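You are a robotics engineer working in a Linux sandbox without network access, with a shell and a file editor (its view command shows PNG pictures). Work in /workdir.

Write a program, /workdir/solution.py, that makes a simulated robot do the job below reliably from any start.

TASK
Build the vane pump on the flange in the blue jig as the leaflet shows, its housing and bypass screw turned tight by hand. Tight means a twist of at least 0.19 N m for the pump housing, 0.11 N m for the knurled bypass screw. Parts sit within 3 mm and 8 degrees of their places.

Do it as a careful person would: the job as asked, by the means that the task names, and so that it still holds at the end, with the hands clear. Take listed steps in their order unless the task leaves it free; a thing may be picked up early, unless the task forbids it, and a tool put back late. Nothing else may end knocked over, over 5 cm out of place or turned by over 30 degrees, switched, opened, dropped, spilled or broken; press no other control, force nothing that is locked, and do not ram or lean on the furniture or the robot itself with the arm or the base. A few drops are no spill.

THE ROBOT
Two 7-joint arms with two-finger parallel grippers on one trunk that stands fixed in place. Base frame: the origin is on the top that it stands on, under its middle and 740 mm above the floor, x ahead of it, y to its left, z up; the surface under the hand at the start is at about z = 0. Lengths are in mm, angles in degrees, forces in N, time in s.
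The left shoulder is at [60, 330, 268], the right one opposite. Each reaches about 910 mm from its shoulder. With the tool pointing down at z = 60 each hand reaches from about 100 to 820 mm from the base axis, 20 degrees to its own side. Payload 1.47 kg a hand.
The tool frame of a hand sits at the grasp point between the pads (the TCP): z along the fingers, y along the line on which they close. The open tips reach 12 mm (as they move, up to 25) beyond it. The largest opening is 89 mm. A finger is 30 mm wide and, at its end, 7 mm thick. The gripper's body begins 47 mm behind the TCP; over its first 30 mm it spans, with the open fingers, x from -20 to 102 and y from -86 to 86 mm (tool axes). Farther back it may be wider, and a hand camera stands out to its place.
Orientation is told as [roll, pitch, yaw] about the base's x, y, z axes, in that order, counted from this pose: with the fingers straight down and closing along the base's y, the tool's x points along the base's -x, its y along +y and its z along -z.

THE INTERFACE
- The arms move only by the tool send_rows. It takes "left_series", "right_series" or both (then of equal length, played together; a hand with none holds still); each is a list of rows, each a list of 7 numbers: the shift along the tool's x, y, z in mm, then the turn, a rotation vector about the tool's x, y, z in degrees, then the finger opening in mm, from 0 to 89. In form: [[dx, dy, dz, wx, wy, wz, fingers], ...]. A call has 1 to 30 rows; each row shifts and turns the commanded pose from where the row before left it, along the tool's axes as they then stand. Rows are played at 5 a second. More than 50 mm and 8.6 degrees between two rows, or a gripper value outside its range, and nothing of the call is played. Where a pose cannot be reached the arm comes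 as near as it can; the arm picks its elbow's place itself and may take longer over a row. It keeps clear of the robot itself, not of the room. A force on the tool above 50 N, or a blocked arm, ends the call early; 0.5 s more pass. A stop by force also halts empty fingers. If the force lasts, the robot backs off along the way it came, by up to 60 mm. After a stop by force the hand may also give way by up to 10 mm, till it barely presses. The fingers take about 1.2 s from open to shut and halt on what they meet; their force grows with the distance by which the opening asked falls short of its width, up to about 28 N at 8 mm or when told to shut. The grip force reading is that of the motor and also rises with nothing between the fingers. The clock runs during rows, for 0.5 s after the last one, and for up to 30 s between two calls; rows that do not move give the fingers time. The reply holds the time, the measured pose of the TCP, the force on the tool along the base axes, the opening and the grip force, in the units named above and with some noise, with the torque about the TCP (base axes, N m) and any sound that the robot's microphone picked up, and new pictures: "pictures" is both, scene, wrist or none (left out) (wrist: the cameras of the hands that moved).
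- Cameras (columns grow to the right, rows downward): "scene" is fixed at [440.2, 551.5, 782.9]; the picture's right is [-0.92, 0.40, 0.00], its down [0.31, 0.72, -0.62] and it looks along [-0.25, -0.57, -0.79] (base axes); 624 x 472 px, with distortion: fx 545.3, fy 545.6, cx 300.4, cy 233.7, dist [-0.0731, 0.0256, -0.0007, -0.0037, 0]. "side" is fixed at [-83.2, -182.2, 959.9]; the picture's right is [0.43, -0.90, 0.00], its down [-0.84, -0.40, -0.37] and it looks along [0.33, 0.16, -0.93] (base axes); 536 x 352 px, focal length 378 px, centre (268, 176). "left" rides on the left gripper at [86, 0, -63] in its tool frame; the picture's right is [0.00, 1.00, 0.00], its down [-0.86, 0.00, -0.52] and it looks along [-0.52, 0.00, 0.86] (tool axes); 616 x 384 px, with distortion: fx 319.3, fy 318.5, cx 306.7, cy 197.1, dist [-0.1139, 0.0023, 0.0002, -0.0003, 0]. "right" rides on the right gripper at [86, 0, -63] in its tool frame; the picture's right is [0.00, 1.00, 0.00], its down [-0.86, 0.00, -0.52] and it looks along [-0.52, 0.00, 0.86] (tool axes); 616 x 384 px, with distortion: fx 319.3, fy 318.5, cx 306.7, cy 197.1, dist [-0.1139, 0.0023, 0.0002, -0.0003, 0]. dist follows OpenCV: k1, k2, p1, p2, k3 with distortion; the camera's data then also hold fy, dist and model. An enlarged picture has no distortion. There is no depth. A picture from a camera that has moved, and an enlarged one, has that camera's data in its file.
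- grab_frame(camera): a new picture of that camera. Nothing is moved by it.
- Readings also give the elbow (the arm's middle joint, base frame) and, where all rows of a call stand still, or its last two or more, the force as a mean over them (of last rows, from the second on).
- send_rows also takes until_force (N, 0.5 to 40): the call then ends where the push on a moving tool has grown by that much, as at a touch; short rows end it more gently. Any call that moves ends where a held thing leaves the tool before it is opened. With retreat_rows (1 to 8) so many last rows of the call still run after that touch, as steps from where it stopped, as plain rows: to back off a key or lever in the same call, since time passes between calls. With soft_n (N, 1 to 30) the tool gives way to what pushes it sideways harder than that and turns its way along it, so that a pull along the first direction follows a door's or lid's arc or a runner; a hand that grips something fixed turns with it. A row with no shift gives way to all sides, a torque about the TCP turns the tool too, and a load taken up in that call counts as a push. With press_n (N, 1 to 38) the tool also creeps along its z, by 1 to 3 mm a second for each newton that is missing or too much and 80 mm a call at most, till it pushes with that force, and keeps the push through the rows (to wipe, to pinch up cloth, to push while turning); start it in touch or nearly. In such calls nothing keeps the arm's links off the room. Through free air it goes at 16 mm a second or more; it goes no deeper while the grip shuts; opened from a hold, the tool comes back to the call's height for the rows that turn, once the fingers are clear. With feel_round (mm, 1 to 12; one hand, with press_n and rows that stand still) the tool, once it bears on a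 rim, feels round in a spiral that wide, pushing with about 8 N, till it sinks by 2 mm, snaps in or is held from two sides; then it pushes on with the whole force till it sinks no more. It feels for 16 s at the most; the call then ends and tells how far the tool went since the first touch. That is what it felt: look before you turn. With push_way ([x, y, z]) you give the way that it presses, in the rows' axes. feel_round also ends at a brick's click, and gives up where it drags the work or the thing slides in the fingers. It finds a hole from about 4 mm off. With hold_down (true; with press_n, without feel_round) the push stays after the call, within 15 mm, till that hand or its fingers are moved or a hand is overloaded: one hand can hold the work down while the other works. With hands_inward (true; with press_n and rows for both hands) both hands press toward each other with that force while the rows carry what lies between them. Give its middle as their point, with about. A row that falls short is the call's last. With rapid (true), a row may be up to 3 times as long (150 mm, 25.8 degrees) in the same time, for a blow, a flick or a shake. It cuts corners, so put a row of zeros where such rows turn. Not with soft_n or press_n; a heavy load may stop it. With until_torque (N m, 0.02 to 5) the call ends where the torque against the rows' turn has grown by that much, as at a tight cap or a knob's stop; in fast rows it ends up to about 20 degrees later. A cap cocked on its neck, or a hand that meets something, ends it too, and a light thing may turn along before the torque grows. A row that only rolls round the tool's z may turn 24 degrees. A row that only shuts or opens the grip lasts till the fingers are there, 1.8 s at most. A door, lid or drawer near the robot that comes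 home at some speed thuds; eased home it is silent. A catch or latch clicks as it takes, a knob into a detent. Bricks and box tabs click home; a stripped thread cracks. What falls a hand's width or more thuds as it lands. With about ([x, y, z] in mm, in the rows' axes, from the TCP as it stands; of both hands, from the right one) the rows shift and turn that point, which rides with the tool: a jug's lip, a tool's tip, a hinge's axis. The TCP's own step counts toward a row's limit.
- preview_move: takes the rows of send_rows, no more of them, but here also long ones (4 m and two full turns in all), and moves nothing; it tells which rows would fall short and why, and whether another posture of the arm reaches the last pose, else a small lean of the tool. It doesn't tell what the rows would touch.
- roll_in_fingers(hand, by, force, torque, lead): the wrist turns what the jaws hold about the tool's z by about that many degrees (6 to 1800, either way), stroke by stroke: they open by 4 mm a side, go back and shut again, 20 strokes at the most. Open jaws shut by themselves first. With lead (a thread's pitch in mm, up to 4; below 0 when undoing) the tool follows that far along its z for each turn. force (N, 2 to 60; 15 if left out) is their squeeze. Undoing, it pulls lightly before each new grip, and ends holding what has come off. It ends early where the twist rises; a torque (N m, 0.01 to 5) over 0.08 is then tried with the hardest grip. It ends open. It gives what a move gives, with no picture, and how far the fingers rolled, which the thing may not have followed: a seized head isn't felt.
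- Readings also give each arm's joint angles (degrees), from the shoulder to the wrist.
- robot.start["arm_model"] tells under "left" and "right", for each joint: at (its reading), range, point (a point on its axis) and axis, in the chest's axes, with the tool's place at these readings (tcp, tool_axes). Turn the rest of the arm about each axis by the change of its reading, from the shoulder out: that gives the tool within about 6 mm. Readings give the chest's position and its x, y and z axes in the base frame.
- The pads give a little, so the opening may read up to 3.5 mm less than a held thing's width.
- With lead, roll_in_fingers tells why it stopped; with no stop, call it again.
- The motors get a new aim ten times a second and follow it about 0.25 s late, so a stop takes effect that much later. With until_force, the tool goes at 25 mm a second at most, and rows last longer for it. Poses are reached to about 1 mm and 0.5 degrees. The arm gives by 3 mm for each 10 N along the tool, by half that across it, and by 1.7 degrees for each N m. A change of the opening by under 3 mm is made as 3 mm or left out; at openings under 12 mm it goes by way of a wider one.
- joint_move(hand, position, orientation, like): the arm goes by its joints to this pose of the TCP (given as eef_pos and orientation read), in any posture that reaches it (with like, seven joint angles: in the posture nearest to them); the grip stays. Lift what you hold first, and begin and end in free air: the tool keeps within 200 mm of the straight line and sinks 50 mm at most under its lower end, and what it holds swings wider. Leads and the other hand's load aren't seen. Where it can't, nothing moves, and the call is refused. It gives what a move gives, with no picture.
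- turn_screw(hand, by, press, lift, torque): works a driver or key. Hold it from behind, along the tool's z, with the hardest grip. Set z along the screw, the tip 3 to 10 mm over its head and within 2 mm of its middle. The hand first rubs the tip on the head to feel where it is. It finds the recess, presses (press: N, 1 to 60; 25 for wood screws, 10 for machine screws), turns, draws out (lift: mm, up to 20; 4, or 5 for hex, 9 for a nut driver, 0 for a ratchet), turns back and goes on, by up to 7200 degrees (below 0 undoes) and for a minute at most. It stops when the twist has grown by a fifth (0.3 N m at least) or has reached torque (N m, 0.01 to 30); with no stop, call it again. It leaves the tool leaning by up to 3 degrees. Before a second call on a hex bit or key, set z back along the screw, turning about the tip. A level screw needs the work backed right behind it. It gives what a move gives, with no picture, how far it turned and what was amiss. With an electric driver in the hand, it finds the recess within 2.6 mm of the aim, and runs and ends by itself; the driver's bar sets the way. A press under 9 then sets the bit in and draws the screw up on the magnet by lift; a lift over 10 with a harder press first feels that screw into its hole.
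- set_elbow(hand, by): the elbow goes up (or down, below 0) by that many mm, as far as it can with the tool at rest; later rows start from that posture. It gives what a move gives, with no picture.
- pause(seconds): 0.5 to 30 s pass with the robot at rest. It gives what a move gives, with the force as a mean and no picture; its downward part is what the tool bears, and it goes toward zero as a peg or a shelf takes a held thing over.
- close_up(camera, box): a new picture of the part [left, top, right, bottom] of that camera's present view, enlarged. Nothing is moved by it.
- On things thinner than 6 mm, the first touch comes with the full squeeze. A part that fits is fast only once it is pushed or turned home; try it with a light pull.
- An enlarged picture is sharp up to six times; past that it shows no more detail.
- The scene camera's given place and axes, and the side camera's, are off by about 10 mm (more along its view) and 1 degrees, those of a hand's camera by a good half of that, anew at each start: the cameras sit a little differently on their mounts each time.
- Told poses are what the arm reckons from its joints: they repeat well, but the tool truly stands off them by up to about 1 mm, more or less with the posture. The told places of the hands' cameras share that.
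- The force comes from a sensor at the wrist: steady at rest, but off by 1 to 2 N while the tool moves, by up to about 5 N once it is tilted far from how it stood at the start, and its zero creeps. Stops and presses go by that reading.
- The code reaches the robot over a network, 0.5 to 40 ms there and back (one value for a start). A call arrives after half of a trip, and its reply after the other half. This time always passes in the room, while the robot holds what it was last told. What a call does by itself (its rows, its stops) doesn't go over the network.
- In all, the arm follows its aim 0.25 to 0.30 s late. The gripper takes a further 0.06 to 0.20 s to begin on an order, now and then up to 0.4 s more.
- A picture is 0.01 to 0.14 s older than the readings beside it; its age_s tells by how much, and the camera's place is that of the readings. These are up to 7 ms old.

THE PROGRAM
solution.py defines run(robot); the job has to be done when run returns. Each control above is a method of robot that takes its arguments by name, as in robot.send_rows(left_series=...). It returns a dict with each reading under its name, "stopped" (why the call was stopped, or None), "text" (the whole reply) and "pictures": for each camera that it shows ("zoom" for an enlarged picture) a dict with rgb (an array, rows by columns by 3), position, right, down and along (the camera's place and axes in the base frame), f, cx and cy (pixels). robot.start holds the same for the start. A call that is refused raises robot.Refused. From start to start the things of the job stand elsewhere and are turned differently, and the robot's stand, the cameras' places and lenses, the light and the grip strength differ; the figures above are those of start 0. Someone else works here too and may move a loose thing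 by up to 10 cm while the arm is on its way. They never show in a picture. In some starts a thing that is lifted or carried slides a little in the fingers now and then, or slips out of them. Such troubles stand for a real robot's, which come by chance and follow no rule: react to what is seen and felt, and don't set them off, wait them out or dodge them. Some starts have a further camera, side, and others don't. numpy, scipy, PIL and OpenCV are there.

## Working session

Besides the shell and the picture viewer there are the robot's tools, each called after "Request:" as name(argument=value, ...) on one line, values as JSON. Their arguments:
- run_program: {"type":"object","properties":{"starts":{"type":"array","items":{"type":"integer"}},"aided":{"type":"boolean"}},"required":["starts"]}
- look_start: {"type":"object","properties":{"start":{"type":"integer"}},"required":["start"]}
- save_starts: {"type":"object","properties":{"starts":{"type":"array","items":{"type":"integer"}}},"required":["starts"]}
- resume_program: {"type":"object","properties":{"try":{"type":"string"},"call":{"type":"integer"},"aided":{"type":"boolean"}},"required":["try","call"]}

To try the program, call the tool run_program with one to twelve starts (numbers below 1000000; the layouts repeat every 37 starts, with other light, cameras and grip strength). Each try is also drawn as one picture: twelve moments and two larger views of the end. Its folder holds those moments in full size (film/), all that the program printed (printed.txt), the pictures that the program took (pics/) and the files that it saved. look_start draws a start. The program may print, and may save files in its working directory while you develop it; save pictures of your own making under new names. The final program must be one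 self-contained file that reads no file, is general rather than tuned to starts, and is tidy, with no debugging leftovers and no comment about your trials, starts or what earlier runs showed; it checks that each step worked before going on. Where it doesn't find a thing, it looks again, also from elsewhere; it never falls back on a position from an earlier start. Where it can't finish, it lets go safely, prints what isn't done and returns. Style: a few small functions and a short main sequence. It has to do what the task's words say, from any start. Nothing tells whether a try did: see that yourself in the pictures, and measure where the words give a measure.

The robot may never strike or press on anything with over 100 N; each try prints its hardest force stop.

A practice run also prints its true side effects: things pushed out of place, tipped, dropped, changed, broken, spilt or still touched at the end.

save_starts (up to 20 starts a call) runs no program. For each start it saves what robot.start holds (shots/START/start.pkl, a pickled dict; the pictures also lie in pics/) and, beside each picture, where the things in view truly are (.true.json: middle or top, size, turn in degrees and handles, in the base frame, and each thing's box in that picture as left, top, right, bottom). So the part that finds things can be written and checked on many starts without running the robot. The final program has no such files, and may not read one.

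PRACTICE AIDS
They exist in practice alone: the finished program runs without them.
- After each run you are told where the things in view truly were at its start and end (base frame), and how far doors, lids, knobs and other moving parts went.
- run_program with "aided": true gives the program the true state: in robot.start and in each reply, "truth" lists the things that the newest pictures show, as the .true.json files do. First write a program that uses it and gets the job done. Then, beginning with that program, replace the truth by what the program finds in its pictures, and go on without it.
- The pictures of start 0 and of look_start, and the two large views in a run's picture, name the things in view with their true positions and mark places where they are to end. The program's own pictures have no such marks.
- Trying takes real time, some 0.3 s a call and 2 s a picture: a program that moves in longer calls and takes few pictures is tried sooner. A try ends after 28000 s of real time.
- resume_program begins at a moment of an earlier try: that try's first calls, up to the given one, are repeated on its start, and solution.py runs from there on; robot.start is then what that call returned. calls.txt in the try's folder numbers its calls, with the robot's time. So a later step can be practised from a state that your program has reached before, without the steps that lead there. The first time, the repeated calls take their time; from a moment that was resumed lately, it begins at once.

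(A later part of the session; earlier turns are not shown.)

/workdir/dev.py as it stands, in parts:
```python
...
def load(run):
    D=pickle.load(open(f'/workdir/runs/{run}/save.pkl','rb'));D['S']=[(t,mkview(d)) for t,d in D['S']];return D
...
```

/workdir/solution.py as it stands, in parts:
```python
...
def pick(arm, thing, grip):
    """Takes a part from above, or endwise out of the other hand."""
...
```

Request:
run_program(starts=[172,173,174,175,176,177,178,179], aided=false)

```text
start 172: the program ran to its end; ended at 945 s after 469 calls; force stops 0; side effects: none; picture: runs/040_start172/film.png
truly, at the start (base frame, mm): carbon end plate middle [470.0, 225.0, 5.0], turned 84.0 degrees; slotted rotor middle [358.0, 342.0, 11.0], turned -31.0 degrees; cam ring middle [136.0, 191.0, 11.0], turned 92.0 degrees; carbon vane middle [216.0, -190.0, 19.0], turned -3.0 degrees; carbon vane middle [214.0, -230.0, 19.0], turned -3.0 degrees; carbon vane middle [212.0, -270.0, 19.0], turned -3.0 degrees; carbon vane middle [210.0, -310.0, 19.0], turned -3.0 degrees; carbon end plate middle [177.0, -70.0, 5.0], turned -121.0 degrees; pump housing middle [350.0, -246.0, 42.0], turned -108.0 degrees; knurled bypass screw middle [202.0, -418.0, 12.0], turned 33.0 degrees; leaflet middle [539.0, -118.0, 133.0], turned -90.0 degrees; kitting board middle [290.0, 200.0, 4.0], turned -90.0 degrees; kitting board middle [266.0, -253.0, 12.0], turned -93.0 degrees; brass elbow middle [591.0, -526.0, 12.0], turned -83.0 degrees
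truly, at the end (base frame, mm): carbon end plate middle [300.0, -20.0, 49.0], turned 90.0 degrees; slotted rotor middle [300.0, -20.0, 64.0], turned -136.0 degrees; cam ring middle [300.0, -20.0, 64.0], turned 90.0 degrees; carbon end plate middle [300.0, -20.0, 80.0], turned -90.0 degrees; pump housing middle [300.0, -20.0, 68.0], turned 29.0 degrees; knurled bypass screw middle [300.0, -92.0, 33.0], turned -148.0 degrees
The pump is built.

start 173: the program ran to its end; ended at 974 s after 455 calls; force stops 0; side effects: none; picture: runs/040_start173/film.png
truly, at the start (base frame, mm): carbon end plate middle [293.0, 257.0, 13.0], turned -163.0 degrees; slotted rotor middle [180.0, 363.0, 11.0], turned 132.0 degrees; cam ring middle [166.0, 123.0, 11.0], turned -83.0 degrees; carbon vane middle [192.0, -116.0, 19.0], turned -12.0 degrees; carbon vane middle [184.0, -155.0, 19.0], turned -12.0 degrees; carbon vane middle [175.0, -194.0, 19.0], turned -12.0 degrees; carbon vane middle [167.0, -233.0, 19.0], turned -12.0 degrees; carbon end plate middle [443.0, 113.0, 5.0], turned 22.0 degrees; pump housing middle [349.0, -94.0, 39.0], turned 73.0 degrees; knurled bypass screw middle [451.0, -136.0, 12.0], turned 159.0 degrees; kitting board middle [231.0, -185.0, 12.0], turned -102.0 degrees; kitting board middle [335.0, 275.0, 4.0], turned -89.0 degrees; leaflet middle [623.0, 65.0, 133.0], turned -93.0 degrees
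truly, at the end (base frame, mm): carbon end plate middle [300.0, 80.0, 49.0], turned -89.0 degrees; slotted rotor middle [300.0, 80.0, 64.0], turned 44.0 degrees; cam ring middle [300.0, 80.0, 64.0], turned 91.0 degrees; carbon vane middle [291.0, 90.0, 64.0], turned 134.0 degrees; carbon vane middle [310.0, 90.0, 64.0], turned 42.0 degrees; carbon vane middle [310.0, 71.0, 64.0], turned -45.0 degrees; carbon vane middle [291.0, 71.0, 64.0], turned -136.0 degrees; carbon end plate middle [300.0, 80.0, 80.0], turned 90.0 degrees; pump housing middle [300.0, 80.0, 68.0], turned 151.0 degrees; knurled bypass screw middle [300.0, 8.0, 33.0], turned -163.0 degrees
Trying again: the end plate is not between the fingers
The pump is built.

start 174: the program ran to its end; ended at 948 s after 446 calls; force stops 0; side effects: none; picture: runs/040_start174/film.png
truly, at the start (base frame, mm): carbon end plate middle [183.0, 97.0, 5.0], turned 59.0 degrees; slotted rotor middle [125.0, 16.0, 11.0], turned 7.0 degrees; cam ring middle [258.0, 460.0, 11.0], turned -45.0 degrees; carbon vane middle [184.0, -137.0, 19.0], turned -6.0 degrees; carbon vane middle [179.0, -177.0, 19.0], turned -6.0 degrees; carbon vane middle [175.0, -217.0, 19.0], turned -6.0 degrees; carbon vane middle [170.0, -257.0, 19.0], turned -6.0 degrees; carbon end plate middle [118.0, 219.0, 5.0], turned 72.0 degrees; pump housing middle [255.0, -117.0, 42.0], turned -119.0 degrees; knurled bypass screw middle [235.0, -354.0, 12.0], turned -71.0 degrees; leaflet middle [615.0, 121.0, 133.0], turned -89.0 degrees; kitting board middle [290.0, 300.0, 4.0], turned -90.0 degrees; kitting board middle [230.0, -203.0, 12.0], turned -96.0 degrees
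truly, at the end (base frame, mm): carbon end plate middle [300.0, 80.0, 49.0], turned -90.0 degrees; slotted rotor middle [300.0, 80.0, 64.0], turned 135.0 degrees; cam ring middle [300.0, 80.0, 64.0], turned 90.0 degrees; carbon vane middle [291.0, 70.0, 64.0], turned -134.0 degrees; carbon vane middle [310.0, 90.0, 64.0], turned 45.0 degrees; carbon vane middle [310.0, 70.0, 64.0], turned -45.0 degrees; carbon vane middle [291.0, 89.0, 64.0], turned 135.0 degrees; carbon end plate middle [300.0, 80.0, 80.0], turned -90.0 degrees; pump housing middle [300.0, 80.0, 68.0], turned 84.0 degrees; knurled bypass screw middle [300.0, 8.0, 33.0], turned -28.0 degrees
The pump is built.

start 175: the program ran to its end; ended at 971 s after 458 calls; force stops 0; side effects: none; picture: runs/040_start175/film.png
truly, at the start (base frame, mm): carbon end plate middle [147.0, 508.0, 5.0], turned 37.0 degrees; slotted rotor middle [-19.0, 222.0, 11.0], turned 105.0 degrees; cam ring middle [136.0, 192.0, 11.0], turned 27.0 degrees; carbon vane middle [180.0, -81.0, 19.0], turned 5.0 degrees; carbon vane middle [183.0, -121.0, 19.0], turned 5.0 degrees; carbon vane middle [187.0, -161.0, 19.0], turned 5.0 degrees; carbon vane middle [190.0, -200.0, 19.0], turned 5.0 degrees; carbon end plate middle [378.0, 101.0, 5.0], turned -68.0 degrees; pump housing middle [361.0, -84.0, 39.0], turned -109.0 degrees; knurled bypass screw middle [369.0, -181.0, 12.0], turned -9.0 degrees; leaflet middle [562.0, 42.0, 133.0], turned -81.0 degrees; kitting board middle [240.0, 350.0, 4.0], turned -90.0 degrees; kitting board middle [238.0, -136.0, 12.0], turned -85.0 degrees
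truly, at the end (base frame, mm): carbon end plate middle [250.0, 130.0, 80.0], turned -90.0 degrees; cam ring middle [250.0, 130.0, 64.0], turned -90.0 degrees; carbon vane middle [240.0, 140.0, 64.0], turned 134.0 degrees; carbon end plate middle [250.0, 130.0, 49.0], turned 90.0 degrees; pump housing middle [250.0, 130.0, 68.0], turned 34.0 degrees; knurled bypass screw middle [250.0, 58.0, 33.0], turned 146.0 degrees
The pump is built.

start 176: the program ran to its end; ended at 926 s after 441 calls; force stops 0; side effects: none; picture: runs/040_start176/film.png
truly, at the start (base frame, mm): carbon end plate middle [233.0, 222.0, 9.0], turned 94.0 degrees; slotted rotor middle [401.0, 165.0, 11.0], turned 166.0 degrees; cam ring middle [146.0, 105.0, 11.0], turned 154.0 degrees; carbon vane middle [179.0, -139.0, 19.0], turned 9.0 degrees; carbon vane middle [186.0, -178.0, 19.0], turned 9.0 degrees; carbon vane middle [192.0, -218.0, 19.0], turned 9.0 degrees; carbon vane middle [198.0, -257.0, 19.0], turned 9.0 degrees; carbon end plate middle [67.0, 215.0, 5.0], turned 100.0 degrees; pump housing middle [331.0, -154.0, 42.0], turned -168.0 degrees; knurled bypass screw middle [418.0, -195.0, 12.0], turned -73.0 degrees; leaflet middle [594.0, 41.0, 133.0], turned -86.0 degrees; kitting board middle [241.0, -190.0, 12.0], turned -81.0 degrees; kitting board middle [298.0, 337.0, 4.0], turned -89.0 degrees
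truly, at the end (base frame, mm): carbon end plate middle [300.0, 80.0, 49.0], turned -90.0 degrees; slotted rotor middle [300.0, 80.0, 64.0], turned -135.0 degrees; cam ring middle [300.0, 80.0, 64.0], turned -90.0 degrees; carbon end plate middle [300.0, 80.0, 80.0], turned -90.0 degrees; pump housing middle [300.0, 80.0, 68.0], turned 91.0 degrees; knurled bypass screw middle [300.0, 8.0, 33.0], turned -152.0 degrees
The pump is built.

start 177: the program ran to its end; ended at 901 s after 428 calls; force stops 0; side effects: none; picture: runs/040_start177/film.png
truly, at the start (base frame, mm): carbon end plate middle [404.0, -204.0, 5.0], turned 46.0 degrees; slotted rotor middle [409.0, 159.0, 11.0], turned -34.0 degrees; cam ring middle [259.0, 86.0, 19.0], turned -163.0 degrees; carbon vane middle [191.0, -318.0, 19.0], turned -6.0 degrees; carbon vane middle [187.0, -357.0, 19.0], turned -6.0 degrees; carbon vane middle [183.0, -397.0, 19.0], turned -6.0 degrees; carbon vane middle [179.0, -437.0, 19.0], turned -6.0 degrees; carbon end plate middle [127.0, -38.0, 5.0], turned 150.0 degrees; pump housing middle [324.0, -325.0, 42.0], turned 21.0 degrees; knurled bypass screw middle [367.0, -438.0, 12.0], turned -26.0 degrees; leaflet middle [607.0, -147.0, 133.0], turned -80.0 degrees
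truly, at the end (base frame, mm): carbon end plate middle [300.0, -120.0, 80.0], turned -90.0 degrees; slotted rotor middle [300.0, -120.0, 64.0], turned 136.0 degrees; cam ring middle [300.0, -120.0, 64.0], turned -90.0 degrees; carbon vane middle [310.0, -129.0, 64.0], turned -44.0 degrees; carbon vane middle [310.0, -110.0, 64.0], turned 48.0 degrees; carbon vane middle [290.0, -110.0, 64.0], turned 134.0 degrees; carbon vane middle [291.0, -129.0, 64.0], turned -135.0 degrees; carbon end plate middle [300.0, -120.0, 49.0], turned -90.0 degrees; pump housing middle [300.0, -120.0, 68.0], turned -146.0 degrees; knurled bypass screw middle [300.0, -192.0, 33.0], turned 177.0 degrees
The pump is built.

start 178: the program ran to its end; ended at 1157 s after 486 calls; force stops 0; side effects: none; picture: runs/040_start178/film.png
truly, at the start (base frame, mm): carbon end plate middle [305.0, 468.0, 5.0], turned 16.0 degrees; slotted rotor middle [263.0, 195.0, 19.0], turned -6.0 degrees; cam ring middle [228.0, 293.0, 19.0], turned 39.0 degrees; carbon vane middle [160.0, -109.0, 19.0], turned 15.0 degrees; carbon vane middle [171.0, -147.0, 19.0], turned 15.0 degrees; carbon vane middle [181.0, -186.0, 19.0], turned 15.0 degrees; carbon vane middle [191.0, -225.0, 19.0], turned 15.0 degrees; carbon end plate middle [384.0, 247.0, 13.0], turned 113.0 degrees; pump housing middle [443.0, -200.0, 34.0], turned 117.0 degrees; knurled bypass screw middle [306.0, -215.0, 20.0], turned 105.0 degrees; leaflet middle [559.0, 114.0, 133.0], turned -86.0 degrees; kitting board middle [292.0, 279.0, 4.0], turned -91.0 degrees; kitting board middle [227.0, -153.0, 12.0], turned -75.0 degrees
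truly, at the end (base frame, mm): carbon end plate middle [300.0, 80.0, 80.0], turned -90.0 degrees; slotted rotor middle [300.0, 80.0, 64.0], turned -139.0 degrees; cam ring middle [300.0, 79.0, 64.0], turned 90.0 degrees; carbon vane middle [310.0, 88.0, 64.0], turned 41.0 degrees; carbon vane middle [309.0, 69.0, 64.0], turned -50.0 degrees; carbon vane middle [289.0, 70.0, 64.0], turned 40.0 degrees; carbon vane middle [291.0, 90.0, 64.0], turned -47.0 degrees; carbon end plate middle [300.0, 79.0, 49.0], turned -90.0 degrees; pump housing middle [300.0, 80.0, 68.0], turned -86.0 degrees; knurled bypass screw middle [300.0, 8.0, 33.0], turned 113.0 degrees
The pump is built.

start 179: the program ran to its end; ended at 907 s after 440 calls; force stops 0; side effects: none; picture: runs/040_start179/film.png
truly, at the start (base frame, mm): carbon end plate middle [226.0, 11.0, 13.0], turned -34.0 degrees; slotted rotor middle [118.0, -187.0, 11.0], turned 176.0 degrees; cam ring middle [210.0, 257.0, 11.0], turned -67.0 degrees; carbon vane middle [178.0, -343.0, 19.0], turned -2.0 degrees; carbon vane middle [176.0, -383.0, 19.0], turned -2.0 degrees; carbon vane middle [175.0, -423.0, 19.0], turned -2.0 degrees; carbon vane middle [173.0, -463.0, 19.0], turned -2.0 degrees; carbon end plate middle [402.0, 17.0, 5.0], turned -20.0 degrees; pump housing middle [348.0, -382.0, 39.0], turned -138.0 degrees; knurled bypass screw middle [379.0, -518.0, 12.0], turned 53.0 degrees; leaflet middle [611.0, -197.0, 133.0], turned -93.0 degrees; kitting board middle [219.0, 60.0, 4.0], turned -70.0 degrees
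truly, at the end (base frame, mm): carbon end plate middle [300.0, -120.0, 49.0], turned 90.0 degrees; slotted rotor middle [300.0, -120.0, 64.0], turned 135.0 degrees; cam ring middle [300.0, -120.0, 64.0], turned 90.0 degrees; carbon end plate middle [300.0, -120.0, 80.0], turned -90.0 degrees; pump housing middle [300.0, -120.0, 68.0], turned 156.0 degrees; knurled bypass screw middle [300.0, -192.0, 33.0], turned -155.0 degrees
The pump is built.
```

```bash
cd /workdir && cat > vanes2.py <<'EOF'
# last close-up that frames the rotor on the jig, from a run's own pictures
import sys,glob,json,cv2,numpy as np
ims=[]
for a in sys.argv[2:]:
    run,x,y=a.split(':');P=np.array([float(x),float(y),64]);pick=None
    for f in sorted(glob.glob(f'runs/{run}/pics/*_zoom.json')):
        c=json.load(open(f));d=P-c['position'];z=d@c['along']
        u,v=c['cx']+c['f']*(d@c['right'])/z,c['cy']+c['f']*(d@c['down'])/z
        if z>0 and abs(u-308)<60 and abs(v-192)<60 and 27<192*z/c['f']<32.5: pick=f
    im=cv2.resize(cv2.imread(pick[:-4]+'png')[:,116:500],(150,150),interpolation=cv2.INTER_AREA)
    cv2.putText(im,run.split('start')[1]+' '+pick.split('/')[-1][:3],(3,14),0,0.5,(0,255,255),1);ims.append(im)
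cv2.imwrite(f'pics/{sys.argv[1]}.png',np.hstack(ims))
EOF
python vanes2.py m57 040_start172:300:-20 040_start175:250:130 040_start176:300:80 040_start179:300:-120; awk '{if($2-p>12)print $1,$2-p,$4; p=$2}' runs/040_start178/calls.txt | tr '\n' ';'; md5sum solution.py
```

```text
45 19.5 joint_move;75 32.4 joint_move;79 32.4 joint_move;83 32.3 joint_move;87 22.5 joint_move;91 32.8 joint_move;98 25 joint_move;363 12.1 joint_move;cfa7ec3ca192dde9661a39bc93c294be  solution.py
```

View /workdir/pics/m57.png

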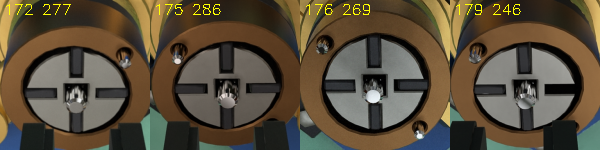

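```bash
cd /workdir && ls runs/040_start179/pics | grep png | tr '\n' ' ' | sed 's/_zoom.png//g' | tail -c 260; echo; ls runs/040_start179/film; python - <<'EOF'
import glob,cv2,numpy as np
fs=[f for f in sorted(glob.glob('runs/040_start179/pics/*_zoom.png')) if int(f.split('/')[-1][:3])>=246][:7]
ims=[]
for f in fs:
    im=cv2.resize(cv2.imread(f)[:,116:500],(140,140),interpolation=cv2.INTER_AREA);cv2.putText(im,f.split('/')[-1][:3],(3,14),0,0.5,(0,255,255),1);ims.append(im)
cv2.imwrite('pics/m58.png',np.hstack(ims))
EOF
```

```text
051 053 056 062 064 067 069 072 074 082 084 092 094 098 100 104 112 113 121 122 126 134 135 142 143 150 159 160 168 169 179 192 199 200 206 213 221 222 224 237 246 247 253 265 275 276 278 285 286 294 295 297 305 306 313 314 316 364 367 374 375 398 399 403 488 
00_0s.png
01_26s.png
02_66s.png
03_94s.png
04_165s.png
05_219s.png
06_307s.png
07_381s.png
08_527s.png
09_653s.png
10_853s.png
11_907s.png
```

View /workdir/pics/m58.png

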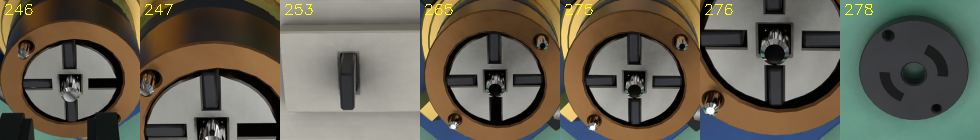

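Request:
run_program(starts=[180,181,182,183,184,153,154,155], aided=false)

```text
start 180: the program ran to its end; ended at 871 s after 431 calls; force stops 0; side effects: none; picture: runs/041_start180/film.png
truly, at the start (base frame, mm): carbon end plate middle [377.0, 226.0, 13.0], turned 135.0 degrees; slotted rotor middle [198.0, 166.0, 19.0], turned 69.0 degrees; cam ring middle [376.0, 351.0, 11.0], turned -174.0 degrees; carbon vane middle [192.0, -252.0, 19.0], turned 10.0 degrees; carbon vane middle [199.0, -291.0, 19.0], turned 10.0 degrees; carbon vane middle [206.0, -331.0, 19.0], turned 10.0 degrees; carbon vane middle [213.0, -370.0, 19.0], turned 10.0 degrees; carbon end plate middle [328.0, 85.0, 9.0], turned 135.0 degrees; pump housing middle [283.0, -213.0, 42.0], turned 17.0 degrees; knurled bypass screw middle [316.0, -289.0, 20.0], turned -167.0 degrees; leaflet middle [606.0, 53.0, 133.0], turned -87.0 degrees; kitting board middle [290.0, 200.0, 4.0], turned -90.0 degrees; kitting board middle [255.0, -302.0, 12.0], turned -80.0 degrees
truly, at the end (base frame, mm): carbon end plate middle [300.0, -20.0, 80.0], turned 90.0 degrees; slotted rotor middle [300.0, -20.0, 64.0], turned -133.0 degrees; cam ring middle [300.0, -20.0, 64.0], turned -90.0 degrees; carbon vane middle [310.0, -30.0, 64.0], turned -44.0 degrees; carbon vane middle [291.0, -11.0, 64.0], turned 136.0 degrees; carbon vane middle [309.0, -11.0, 64.0], turned 44.0 degrees; carbon vane middle [290.0, -31.0, 64.0], turned 46.0 degrees; carbon end plate middle [300.0, -20.0, 49.0], turned -90.0 degrees; pump housing middle [300.0, -20.0, 68.0], turned -89.0 degrees; knurled bypass screw middle [300.0, -92.0, 33.0], turned -159.0 degrees
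The pump is built.

start 181: the program ran to its end; ended at 923 s after 438 calls; force stops 0; side effects: none; picture: runs/041_start181/film.png
truly, at the start (base frame, mm): carbon end plate middle [438.0, 22.0, 5.0], turned 166.0 degrees; slotted rotor middle [421.0, 251.0, 11.0], turned -129.0 degrees; cam ring middle [138.0, 199.0, 11.0], turned -153.0 degrees; carbon vane middle [222.0, -181.0, 19.0], turned 4.0 degrees; carbon vane middle [224.0, -221.0, 19.0], turned 4.0 degrees; carbon vane middle [227.0, -260.0, 19.0], turned 4.0 degrees; carbon vane middle [229.0, -300.0, 19.0], turned 4.0 degrees; carbon end plate middle [154.0, -64.0, 5.0], turned -31.0 degrees; pump housing middle [364.0, -197.0, 42.0], turned -66.0 degrees; knurled bypass screw middle [270.0, -311.0, 20.0], turned -149.0 degrees; kitting board middle [278.0, -237.0, 12.0], turned -86.0 degrees; kitting board middle [290.0, 200.0, 4.0], turned -90.0 degrees; leaflet middle [599.0, -55.0, 133.0], turned -91.0 degrees
truly, at the end (base frame, mm): carbon end plate middle [300.0, -20.0, 49.0], turned -90.0 degrees; slotted rotor middle [300.0, -20.0, 64.0], turned -46.0 degrees; cam ring middle [300.0, -20.0, 64.0], turned 90.0 degrees; carbon end plate middle [300.0, -20.0, 80.0], turned -90.0 degrees; pump housing middle [300.0, -20.0, 68.0], turned 92.0 degrees; knurled bypass screw middle [300.0, -92.0, 33.0], turned 157.0 degrees
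Trying again: the left hand was held up
The pump is built.

start 182: the program ran to its end; ended at 898 s after 421 calls; force stops 0; side effects: none; picture: runs/041_start182/film.png
truly, at the start (base frame, mm): carbon end plate middle [389.0, 462.0, 5.0], turned -40.0 degrees; slotted rotor middle [138.0, 82.0, 11.0], turned -114.0 degrees; cam ring middle [433.0, 104.0, 11.0], turned 126.0 degrees; carbon vane middle [153.0, -51.0, 19.0], turned -15.0 degrees; carbon vane middle [142.0, -90.0, 19.0], turned -15.0 degrees; carbon vane middle [132.0, -128.0, 19.0], turned -15.0 degrees; carbon vane middle [122.0, -167.0, 19.0], turned -15.0 degrees; carbon end plate middle [278.0, 325.0, 13.0], turned 163.0 degrees; pump housing middle [419.0, -118.0, 34.0], turned 66.0 degrees; knurled bypass screw middle [257.0, -170.0, 20.0], turned -176.0 degrees; leaflet middle [614.0, 76.0, 133.0], turned -84.0 degrees; kitting board middle [336.0, 329.0, 4.0], turned -103.0 degrees; kitting board middle [189.0, -123.0, 12.0], turned -105.0 degrees; brass elbow middle [591.0, -425.0, 12.0], turned -83.0 degrees
truly, at the end (base frame, mm): carbon end plate middle [300.0, 80.0, 80.0], turned -90.0 degrees; slotted rotor middle [300.0, 80.0, 64.0], turned 135.0 degrees; cam ring middle [300.0, 80.0, 64.0], turned -90.0 degrees; carbon vane middle [309.0, 71.0, 64.0], turned 135.0 degrees; carbon vane middle [290.0, 71.0, 64.0], turned 44.0 degrees; carbon end plate middle [300.0, 80.0, 49.0], turned -90.0 degrees; pump housing middle [300.0, 80.0, 68.0], turned -87.0 degrees; knurled bypass screw middle [300.0, 8.0, 33.0], turned 144.0 degrees
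Trying again: the right arm has no free way
The pump is built.

start 183: the program ran to its end; ended at 898 s after 428 calls; force stops 0; side effects: none; picture: runs/041_start183/film.png
truly, at the start (base frame, mm): carbon end plate middle [402.0, 312.0, 9.0], turned 146.0 degrees; slotted rotor middle [219.0, -58.0, 11.0], turned 131.0 degrees; cam ring middle [197.0, 56.0, 11.0], turned -77.0 degrees; carbon vane middle [165.0, -148.0, 19.0], turned 4.0 degrees; carbon vane middle [168.0, -188.0, 19.0], turned 4.0 degrees; carbon vane middle [171.0, -228.0, 19.0], turned 4.0 degrees; carbon vane middle [174.0, -267.0, 19.0], turned 4.0 degrees; carbon end plate middle [404.0, -83.0, 5.0], turned -76.0 degrees; pump housing middle [285.0, -167.0, 42.0], turned 32.0 degrees; knurled bypass screw middle [365.0, -228.0, 12.0], turned -170.0 degrees; leaflet middle [574.0, 112.0, 133.0], turned -87.0 degrees; kitting board middle [287.0, 287.0, 4.0], turned -79.0 degrees; kitting board middle [223.0, -204.0, 12.0], turned -86.0 degrees
truly, at the end (base frame, mm): carbon end plate middle [300.0, 80.0, 49.0], turned -90.0 degrees; slotted rotor middle [300.0, 80.0, 64.0], turned -42.0 degrees; cam ring middle [300.0, 80.0, 64.0], turned -90.0 degrees; carbon end plate middle [300.0, 80.0, 80.0], turned 90.0 degrees; pump housing middle [300.0, 80.0, 68.0], turned -88.0 degrees; knurled bypass screw middle [300.0, 8.0, 33.0], turned -99.0 degrees
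The pump is built.

start 184: the program ran to its end; ended at 928 s after 438 calls; force stops 0; side effects: none; picture: runs/041_start184/film.png
truly, at the start (base frame, mm): carbon end plate middle [313.0, 308.0, 13.0], turned -63.0 degrees; slotted rotor middle [415.0, 20.0, 11.0], turned -16.0 degrees; cam ring middle [152.0, -92.0, 11.0], turned 57.0 degrees; carbon vane middle [287.0, -167.0, 19.0], turned 1.0 degrees; carbon vane middle [287.0, -207.0, 19.0], turned 1.0 degrees; carbon vane middle [288.0, -247.0, 19.0], turned 1.0 degrees; carbon vane middle [288.0, -287.0, 19.0], turned 1.0 degrees; carbon end plate middle [183.0, 304.0, 13.0], turned 84.0 degrees; pump housing middle [353.0, -222.0, 42.0], turned -100.0 degrees; knurled bypass screw middle [246.0, -385.0, 12.0], turned 46.0 degrees; kitting board middle [340.0, -226.0, 12.0], turned -89.0 degrees; leaflet middle [598.0, 70.0, 133.0], turned -79.0 degrees; brass elbow middle [591.0, -526.0, 12.0], turned -83.0 degrees
truly, at the end (base frame, mm): carbon end plate middle [300.0, -20.0, 80.0], turned 90.0 degrees; slotted rotor middle [300.0, -20.0, 64.0], turned 41.0 degrees; cam ring middle [300.0, -20.0, 64.0], turned -90.0 degrees; carbon vane middle [309.0, -31.0, 64.0], turned -47.0 degrees; carbon vane middle [310.0, -11.0, 64.0], turned -139.0 degrees; carbon vane middle [289.0, -30.0, 64.0], turned -138.0 degrees; carbon vane middle [291.0, -10.0, 64.0], turned 130.0 degrees; carbon end plate middle [300.0, -20.0, 49.0], turned 91.0 degrees; pump housing middle [300.0, -20.0, 68.0], turned 95.0 degrees; knurled bypass screw middle [300.0, -92.0, 33.0], turned -121.0 degrees
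Trying again: the rotor is not between the fingers
The pump is built.

start 153: the program ran to its end; ended at 946 s after 461 calls; force stops 0; side effects: none; picture: runs/041_start153/film.png
truly, at the start (base frame, mm): carbon end plate middle [426.0, 231.0, 5.0], turned -152.0 degrees; slotted rotor middle [268.0, 214.0, 19.0], turned 153.0 degrees; cam ring middle [202.0, 256.0, 19.0], turned 145.0 degrees; carbon vane middle [204.0, -110.0, 19.0], turned -10.0 degrees; carbon vane middle [197.0, -150.0, 19.0], turned -10.0 degrees; carbon vane middle [190.0, -189.0, 19.0], turned -10.0 degrees; carbon vane middle [183.0, -229.0, 19.0], turned -10.0 degrees; carbon end plate middle [380.0, 442.0, 5.0], turned -52.0 degrees; pump housing middle [382.0, -116.0, 39.0], turned -23.0 degrees; knurled bypass screw middle [402.0, -209.0, 12.0], turned -151.0 degrees; kitting board middle [246.0, -179.0, 12.0], turned -100.0 degrees; leaflet middle [595.0, 14.0, 133.0], turned -89.0 degrees; kitting board middle [253.0, 271.0, 4.0], turned -104.0 degrees
truly, at the end (base frame, mm): carbon end plate middle [300.0, 80.0, 49.0], turned 90.0 degrees; slotted rotor middle [300.0, 80.0, 64.0], turned -45.0 degrees; cam ring middle [300.0, 80.0, 64.0], turned -90.0 degrees; carbon vane middle [291.0, 70.0, 64.0], turned 45.0 degrees; carbon vane middle [310.0, 89.0, 64.0], turned -135.0 degrees; carbon vane middle [290.0, 90.0, 64.0], turned -47.0 degrees; carbon vane middle [310.0, 70.0, 64.0], turned -45.0 degrees; carbon end plate middle [300.0, 80.0, 80.0], turned 90.0 degrees; pump housing middle [300.0, 80.0, 68.0], turned 34.0 degrees; knurled bypass screw middle [300.0, 8.0, 33.0], turned 111.0 degrees
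Trying again: the cam ring is not between the fingers
The pump is built.

start 154: the program ran to its end; ended at 905 s after 447 calls; force stops 0; side effects: none; picture: runs/041_start154/film.png
truly, at the start (base frame, mm): carbon end plate middle [395.0, 286.0, 11.0], turned 120.0 degrees; slotted rotor middle [268.0, 358.0, 11.0], turned -134.0 degrees; cam ring middle [270.0, 160.0, 19.0], turned -47.0 degrees; carbon vane middle [237.0, -160.0, 19.0], turned 0.0 degrees; carbon vane middle [237.0, -200.0, 19.0], turned 0.0 degrees; carbon vane middle [237.0, -240.0, 19.0], turned 0.0 degrees; carbon vane middle [237.0, -280.0, 19.0], turned 0.0 degrees; carbon end plate middle [392.0, 65.0, 5.0], turned 84.0 degrees; pump housing middle [303.0, -144.0, 42.0], turned 95.0 degrees; knurled bypass screw middle [221.0, -374.0, 12.0], turned -79.0 degrees; leaflet middle [587.0, 70.0, 133.0], turned -80.0 degrees; kitting board middle [292.0, 212.0, 4.0], turned -88.0 degrees; kitting board middle [290.0, -220.0, 12.0], turned -90.0 degrees
truly, at the end (base frame, mm): carbon end plate middle [300.0, 30.0, 49.0], turned -90.0 degrees; slotted rotor middle [300.0, 30.0, 64.0], turned 136.0 degrees; cam ring middle [300.0, 30.0, 64.0], turned 90.0 degrees; carbon vane middle [291.0, 20.0, 64.0], turned -132.0 degrees; carbon vane middle [310.0, 21.0, 64.0], turned -43.0 degrees; carbon vane middle [310.0, 39.0, 64.0], turned 46.0 degrees; carbon vane middle [291.0, 39.0, 64.0], turned 136.0 degrees; carbon end plate middle [299.0, 30.0, 80.0], turned -90.0 degrees; pump housing middle [300.0, 30.0, 68.0], turned 92.0 degrees; knurled bypass screw middle [300.0, -42.0, 33.0], turned -61.0 degrees
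The pump is built.

start 155: the program ran to its end; ended at 1093 s after 537 calls; force stops 0; side effects: none; picture: runs/041_start155/film.png
truly, at the start (base frame, mm): carbon end plate middle [501.0, 297.0, 5.0], turned -27.0 degrees; slotted rotor middle [139.0, -119.0, 11.0], turned 0.0 degrees; cam ring middle [95.0, 152.0, 11.0], turned -137.0 degrees; carbon vane middle [296.0, -161.0, 19.0], turned -9.0 degrees; carbon vane middle [290.0, -200.0, 19.0], turned -9.0 degrees; carbon vane middle [284.0, -240.0, 19.0], turned -9.0 degrees; carbon vane middle [278.0, -279.0, 19.0], turned -9.0 degrees; carbon end plate middle [428.0, 34.0, 5.0], turned 9.0 degrees; pump housing middle [389.0, -160.0, 42.0], turned -47.0 degrees; knurled bypass screw middle [348.0, -255.0, 20.0], turned 169.0 degrees; kitting board middle [339.0, -228.0, 12.0], turned -99.0 degrees; kitting board middle [290.0, 250.0, 4.0], turned -90.0 degrees; leaflet middle [615.0, 23.0, 133.0], turned -93.0 degrees; brass elbow middle [591.0, -476.0, 12.0], turned -83.0 degrees; brass elbow middle [640.0, -476.0, 12.0], turned 167.0 degrees; brass elbow middle [591.0, -525.0, 12.0], turned 178.0 degrees
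truly, at the end (base frame, mm): carbon end plate middle [300.0, 30.0, 80.0], turned 90.0 degrees; slotted rotor middle [300.0, 30.0, 64.0], turned -136.0 degrees; cam ring middle [300.0, 30.0, 64.0], turned 90.0 degrees; carbon vane middle [310.0, 39.0, 64.0], turned -134.0 degrees; carbon end plate middle [300.0, 29.0, 49.0], turned -90.0 degrees; pump housing middle [300.0, 30.0, 68.0], turned -27.0 degrees; knurled bypass screw middle [300.0, -42.0, 33.0], turned 102.0 degrees
Trying again: the vane is not between the fingers
The pump is built.
```

Request:
run_program(starts=[156,157,158,159,160], aided=false)

```text
start 156: the program ran to its end; ended at 1147 s after 522 calls; force stops 0; side effects: none; picture: runs/042_start156/film.png
truly, at the start (base frame, mm): carbon end plate middle [287.0, 437.0, 10.0], turned -60.0 degrees; slotted rotor middle [247.0, 236.0, 19.0], turned -18.0 degrees; cam ring middle [141.0, 203.0, 11.0], turned 119.0 degrees; carbon vane middle [210.0, -146.0, 19.0], turned -3.0 degrees; carbon vane middle [208.0, -186.0, 19.0], turned -3.0 degrees; carbon vane middle [206.0, -226.0, 19.0], turned -3.0 degrees; carbon vane middle [203.0, -266.0, 19.0], turned -3.0 degrees; carbon end plate middle [326.0, 216.0, 10.0], turned 0.0 degrees; pump housing middle [325.0, -129.0, 42.0], turned -11.0 degrees; knurled bypass screw middle [329.0, -348.0, 12.0], turned 101.0 degrees; leaflet middle [523.0, -48.0, 133.0], turned -80.0 degrees; kitting board middle [320.0, 324.0, 4.0], turned -92.0 degrees; kitting board middle [260.0, -209.0, 12.0], turned -93.0 degrees
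truly, at the end (base frame, mm): carbon end plate middle [250.0, 79.0, 80.0], turned -90.0 degrees; slotted rotor middle [250.0, 79.0, 64.0], turned 135.0 degrees; cam ring middle [250.0, 79.0, 64.0], turned -90.0 degrees; carbon end plate middle [250.0, 80.0, 49.0], turned 90.0 degrees; pump housing middle [250.0, 80.0, 68.0], turned 153.0 degrees; knurled bypass screw middle [250.0, 8.0, 33.0], turned -15.0 degrees
Trying again: the vane is not between the fingers
Trying again: no hand could grip the vane where it lay
Trying again: no hand could grip the vane where it lay
Trying again: no hand could grip the vane where it lay
Trying again: no hand could grip the vane where it lay
Trying again: no hand could grip the vane where it lay
The pump is built.

start 157: the program ran to its end; ended at 933 s after 446 calls; force stops 0; side effects: none; picture: runs/042_start157/film.png
truly, at the start (base frame, mm): carbon end plate middle [339.0, 166.0, 13.0], turned -63.0 degrees; slotted rotor middle [124.0, 14.0, 11.0], turned -8.0 degrees; cam ring middle [295.0, 301.0, 19.0], turned 133.0 degrees; carbon vane middle [199.0, -191.0, 19.0], turned -2.0 degrees; carbon vane middle [198.0, -231.0, 19.0], turned -2.0 degrees; carbon vane middle [196.0, -271.0, 19.0], turned -2.0 degrees; carbon vane middle [195.0, -311.0, 19.0], turned -2.0 degrees; carbon end plate middle [429.0, -52.0, 5.0], turned 97.0 degrees; pump housing middle [425.0, -218.0, 34.0], turned 118.0 degrees; knurled bypass screw middle [488.0, -367.0, 12.0], turned -76.0 degrees; leaflet middle [602.0, -9.0, 133.0], turned -87.0 degrees; kitting board middle [250.0, -253.0, 12.0], turned -92.0 degrees; kitting board middle [255.0, 202.0, 4.0], turned -72.0 degrees
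truly, at the end (base frame, mm): carbon end plate middle [300.0, -20.0, 80.0], turned 90.0 degrees; slotted rotor middle [300.0, -20.0, 64.0], turned 46.0 degrees; cam ring middle [300.0, -21.0, 64.0], turned 90.0 degrees; carbon vane middle [290.0, -11.0, 64.0], turned 137.0 degrees; carbon vane middle [310.0, -10.0, 64.0], turned 47.0 degrees; carbon vane middle [290.0, -31.0, 64.0], turned -133.0 degrees; carbon vane middle [310.0, -30.0, 64.0], turned -44.0 degrees; carbon end plate middle [300.0, -21.0, 49.0], turned -90.0 degrees; pump housing middle [300.0, -20.0, 68.0], turned -88.0 degrees; knurled bypass screw middle [300.0, -92.0, 33.0], turned -164.0 degrees
Trying again: the bypass screw is not between the fingers
The pump is built.

start 158: the program ran to its end; ended at 995 s after 469 calls; force stops 0; side effects: none; picture: runs/042_start158/film.png
truly, at the start (base frame, mm): carbon end plate middle [414.0, 165.0, 5.0], turned -133.0 degrees; slotted rotor middle [126.0, -54.0, 11.0], turned -106.0 degrees; cam ring middle [93.0, 127.0, 11.0], turned 29.0 degrees; carbon vane middle [252.0, -270.0, 19.0], turned -6.0 degrees; carbon vane middle [248.0, -310.0, 19.0], turned -6.0 degrees; carbon vane middle [245.0, -350.0, 19.0], turned -6.0 degrees; carbon vane middle [241.0, -390.0, 19.0], turned -6.0 degrees; carbon end plate middle [439.0, -81.0, 5.0], turned -150.0 degrees; pump housing middle [371.0, -322.0, 42.0], turned -95.0 degrees; knurled bypass screw middle [468.0, -389.0, 12.0], turned 114.0 degrees; kitting board middle [299.0, -335.0, 12.0], turned -96.0 degrees; brass elbow middle [591.0, -625.0, 12.0], turned -83.0 degrees; brass elbow middle [640.0, -626.0, 12.0], turned 167.0 degrees; brass elbow middle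 [591.0, -675.0, 12.0], turned 178.0 degrees; parts bin middle [640.0, -650.0, 30.0], turned -90.0 degrees; kitting board middle [290.0, 100.0, 4.0], turned -90.0 degrees
truly, at the end (base frame, mm): carbon end plate middle [300.0, -120.0, 80.0], turned 90.0 degrees; slotted rotor middle [300.0, -120.0, 64.0], turned -45.0 degrees; cam ring middle [300.0, -120.0, 64.0], turned 90.0 degrees; carbon vane middle [310.0, -129.0, 64.0], turned -45.0 degrees; carbon vane middle [310.0, -110.0, 64.0], turned -135.0 degrees; carbon vane middle [290.0, -129.0, 64.0], turned -133.0 degrees; carbon vane middle [290.0, -110.0, 64.0], turned 137.0 degrees; carbon end plate middle [300.0, -120.0, 49.0], turned -90.0 degrees; pump housing middle [300.0, -120.0, 68.0], turned 98.0 degrees; knurled bypass screw middle [300.0, -192.0, 33.0], turned -175.0 degrees
Trying again: the cam ring is not between the fingers
The pump is built.

start 159: the program ran to its end; ended at 1018 s after 478 calls; force stops 0; side effects: none; picture: runs/042_start159/film.png
truly, at the start (base frame, mm): carbon end plate middle [102.0, 16.0, 5.0], turned 127.0 degrees; slotted rotor middle [215.0, 362.0, 11.0], turned -22.0 degrees; cam ring middle [136.0, 209.0, 11.0], turned 55.0 degrees; carbon vane middle [252.0, -207.0, 19.0], turned -1.0 degrees; carbon vane middle [251.0, -247.0, 19.0], turned -1.0 degrees; carbon vane middle [251.0, -287.0, 19.0], turned -1.0 degrees; carbon vane middle [250.0, -327.0, 19.0], turned -1.0 degrees; carbon end plate middle [119.0, -103.0, 5.0], turned 40.0 degrees; pump housing middle [425.0, -208.0, 39.0], turned -74.0 degrees; knurled bypass screw middle [257.0, -423.0, 12.0], turned 136.0 degrees; leaflet middle [604.0, -48.0, 133.0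], turned -92.0 degrees; brass elbow middle [591.0, -526.0, 12.0], turned -83.0 degrees; brass elbow middle [591.0, -575.0, 12.0], turned 178.0 degrees; brass elbow middle [640.0, -526.0, 12.0], turned 167.0 degrees; parts bin middle [640.0, -550.0, 30.0], turned -90.0 degrees; brass elbow middle [640.0, -575.0, 12.0], turned 47.0 degrees
truly, at the end (base frame, mm): carbon end plate middle [300.0, -20.0, 80.0], turned 90.0 degrees; slotted rotor middle [300.0, -20.0, 64.0], turned -133.0 degrees; cam ring middle [300.0, -20.0, 64.0], turned -90.0 degrees; carbon vane middle [310.0, -29.0, 64.0], turned -43.0 degrees; carbon end plate middle [300.0, -20.0, 49.0], turned -90.0 degrees; pump housing middle [300.0, -20.0, 68.0], turned 34.0 degrees; knurled bypass screw middle [300.0, -92.0, 33.0], turned -178.0 degrees
Trying again: the left hand was held up
The pump is built.

start 160: the program ran to its end; ended at 971 s after 462 calls; force stops 0; side effects: none; picture: runs/042_start160/film.png
truly, at the start (base frame, mm): carbon end plate middle [282.0, 227.0, 13.0], turned 55.0 degrees; slotted rotor middle [367.0, 11.0, 11.0], turned 167.0 degrees; cam ring middle [308.0, 338.0, 15.0], turned -163.0 degrees; carbon vane middle [243.0, -204.0, 19.0], turned -30.0 degrees; carbon vane middle [223.0, -238.0, 19.0], turned -30.0 degrees; carbon vane middle [203.0, -273.0, 19.0], turned -30.0 degrees; carbon vane middle [183.0, -308.0, 19.0], turned -30.0 degrees; carbon end plate middle [40.0, 184.0, 5.0], turned 165.0 degrees; pump housing middle [291.0, -257.0, 42.0], turned -135.0 degrees; knurled bypass screw middle [231.0, -317.0, 20.0], turned -13.0 degrees; leaflet middle [533.0, -59.0, 133.0], turned -89.0 degrees; kitting board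 middle [259.0, -282.0, 12.0], turned -120.0 degrees; kitting board middle [287.0, 215.0, 4.0], turned -120.0 degrees; brass elbow middle [541.0, -526.0, 12.0], turned -83.0 degrees
truly, at the end (base frame, mm): carbon end plate middle [250.0, -20.0, 49.0], turned 90.0 degrees; slotted rotor middle [250.0, -20.0, 64.0], turned -45.0 degrees; cam ring middle [251.0, -20.0, 64.0], turned -90.0 degrees; carbon vane middle [240.0, -10.0, 64.0], turned 135.0 degrees; carbon vane middle [261.0, -30.0, 64.0], turned 137.0 degrees; carbon vane middle [240.0, -29.0, 64.0], turned 45.0 degrees; carbon vane middle [259.0, -10.0, 64.0], turned 47.0 degrees; carbon end plate middle [250.0, -20.0, 80.0], turned 90.0 degrees; pump housing middle [250.0, -20.0, 68.0], turned 93.0 degrees; knurled bypass screw middle [250.0, -92.0, 33.0], turned -111.0 degrees
Trying again: the left hand was held up
The pump is built.
```

```bash
cd /workdir && sed -i 's/abs(u-308)<60 and abs(v-192)<60 and 27<192\*z\/c\[.f.\]<32.5/abs(u-308)<90 and abs(v-192)<90 and 25<192*z\/c["f"]<35/; s/(150,150)/(140,140)/' vanes2.py && python vanes2.py m59 041_start181:300:-20 041_start182:300:80 041_start183:300:80 041_start155:300:30 042_start156:250:80 042_start159:300:-20 && python - <<'EOF'
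import cv2,numpy as np,glob
a=cv2.imread('pics/m59.png');b=cv2.imread(sorted(glob.glob('runs/042_start156/film/*.png'))[-1])
b=cv2.resize(b,(480,int(480*b.shape[0]/b.shape[1])),interpolation=cv2.INTER_AREA)
cv2.imwrite('pics/m60.png',np.vstack([a,np.pad(b,((0,0),(0,a.shape[1]-480),(0,0)))]))
EOF
cat runs/04[012]_*/printed.txt | sort | uniq -c; md5sum solution.py runs/042_start156/solution.py
```

```text
     21 The pump is built.
      5 Trying again: no hand could grip the vane where it lay
      1 Trying again: the bypass screw is not between the fingers
      2 Trying again: the cam ring is not between the fingers
      1 Trying again: the end plate is not between the fingers
      3 Trying again: the left hand was held up
      1 Trying again: the right arm has no free way
      1 Trying again: the rotor is not between the fingers
      2 Trying again: the vane is not between the fingers
cfa7ec3ca192dde9661a39bc93c294be  solution.py
cfa7ec3ca192dde9661a39bc93c294be  runs/042_start156/solution.py
```

View /workdir/pics/m60.png

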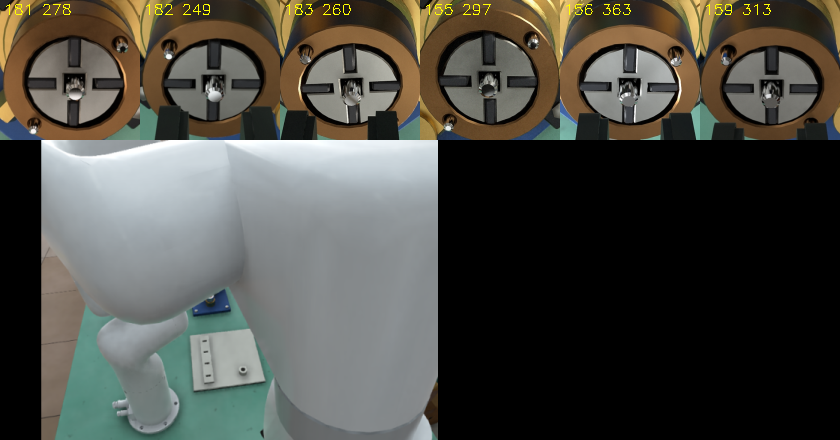

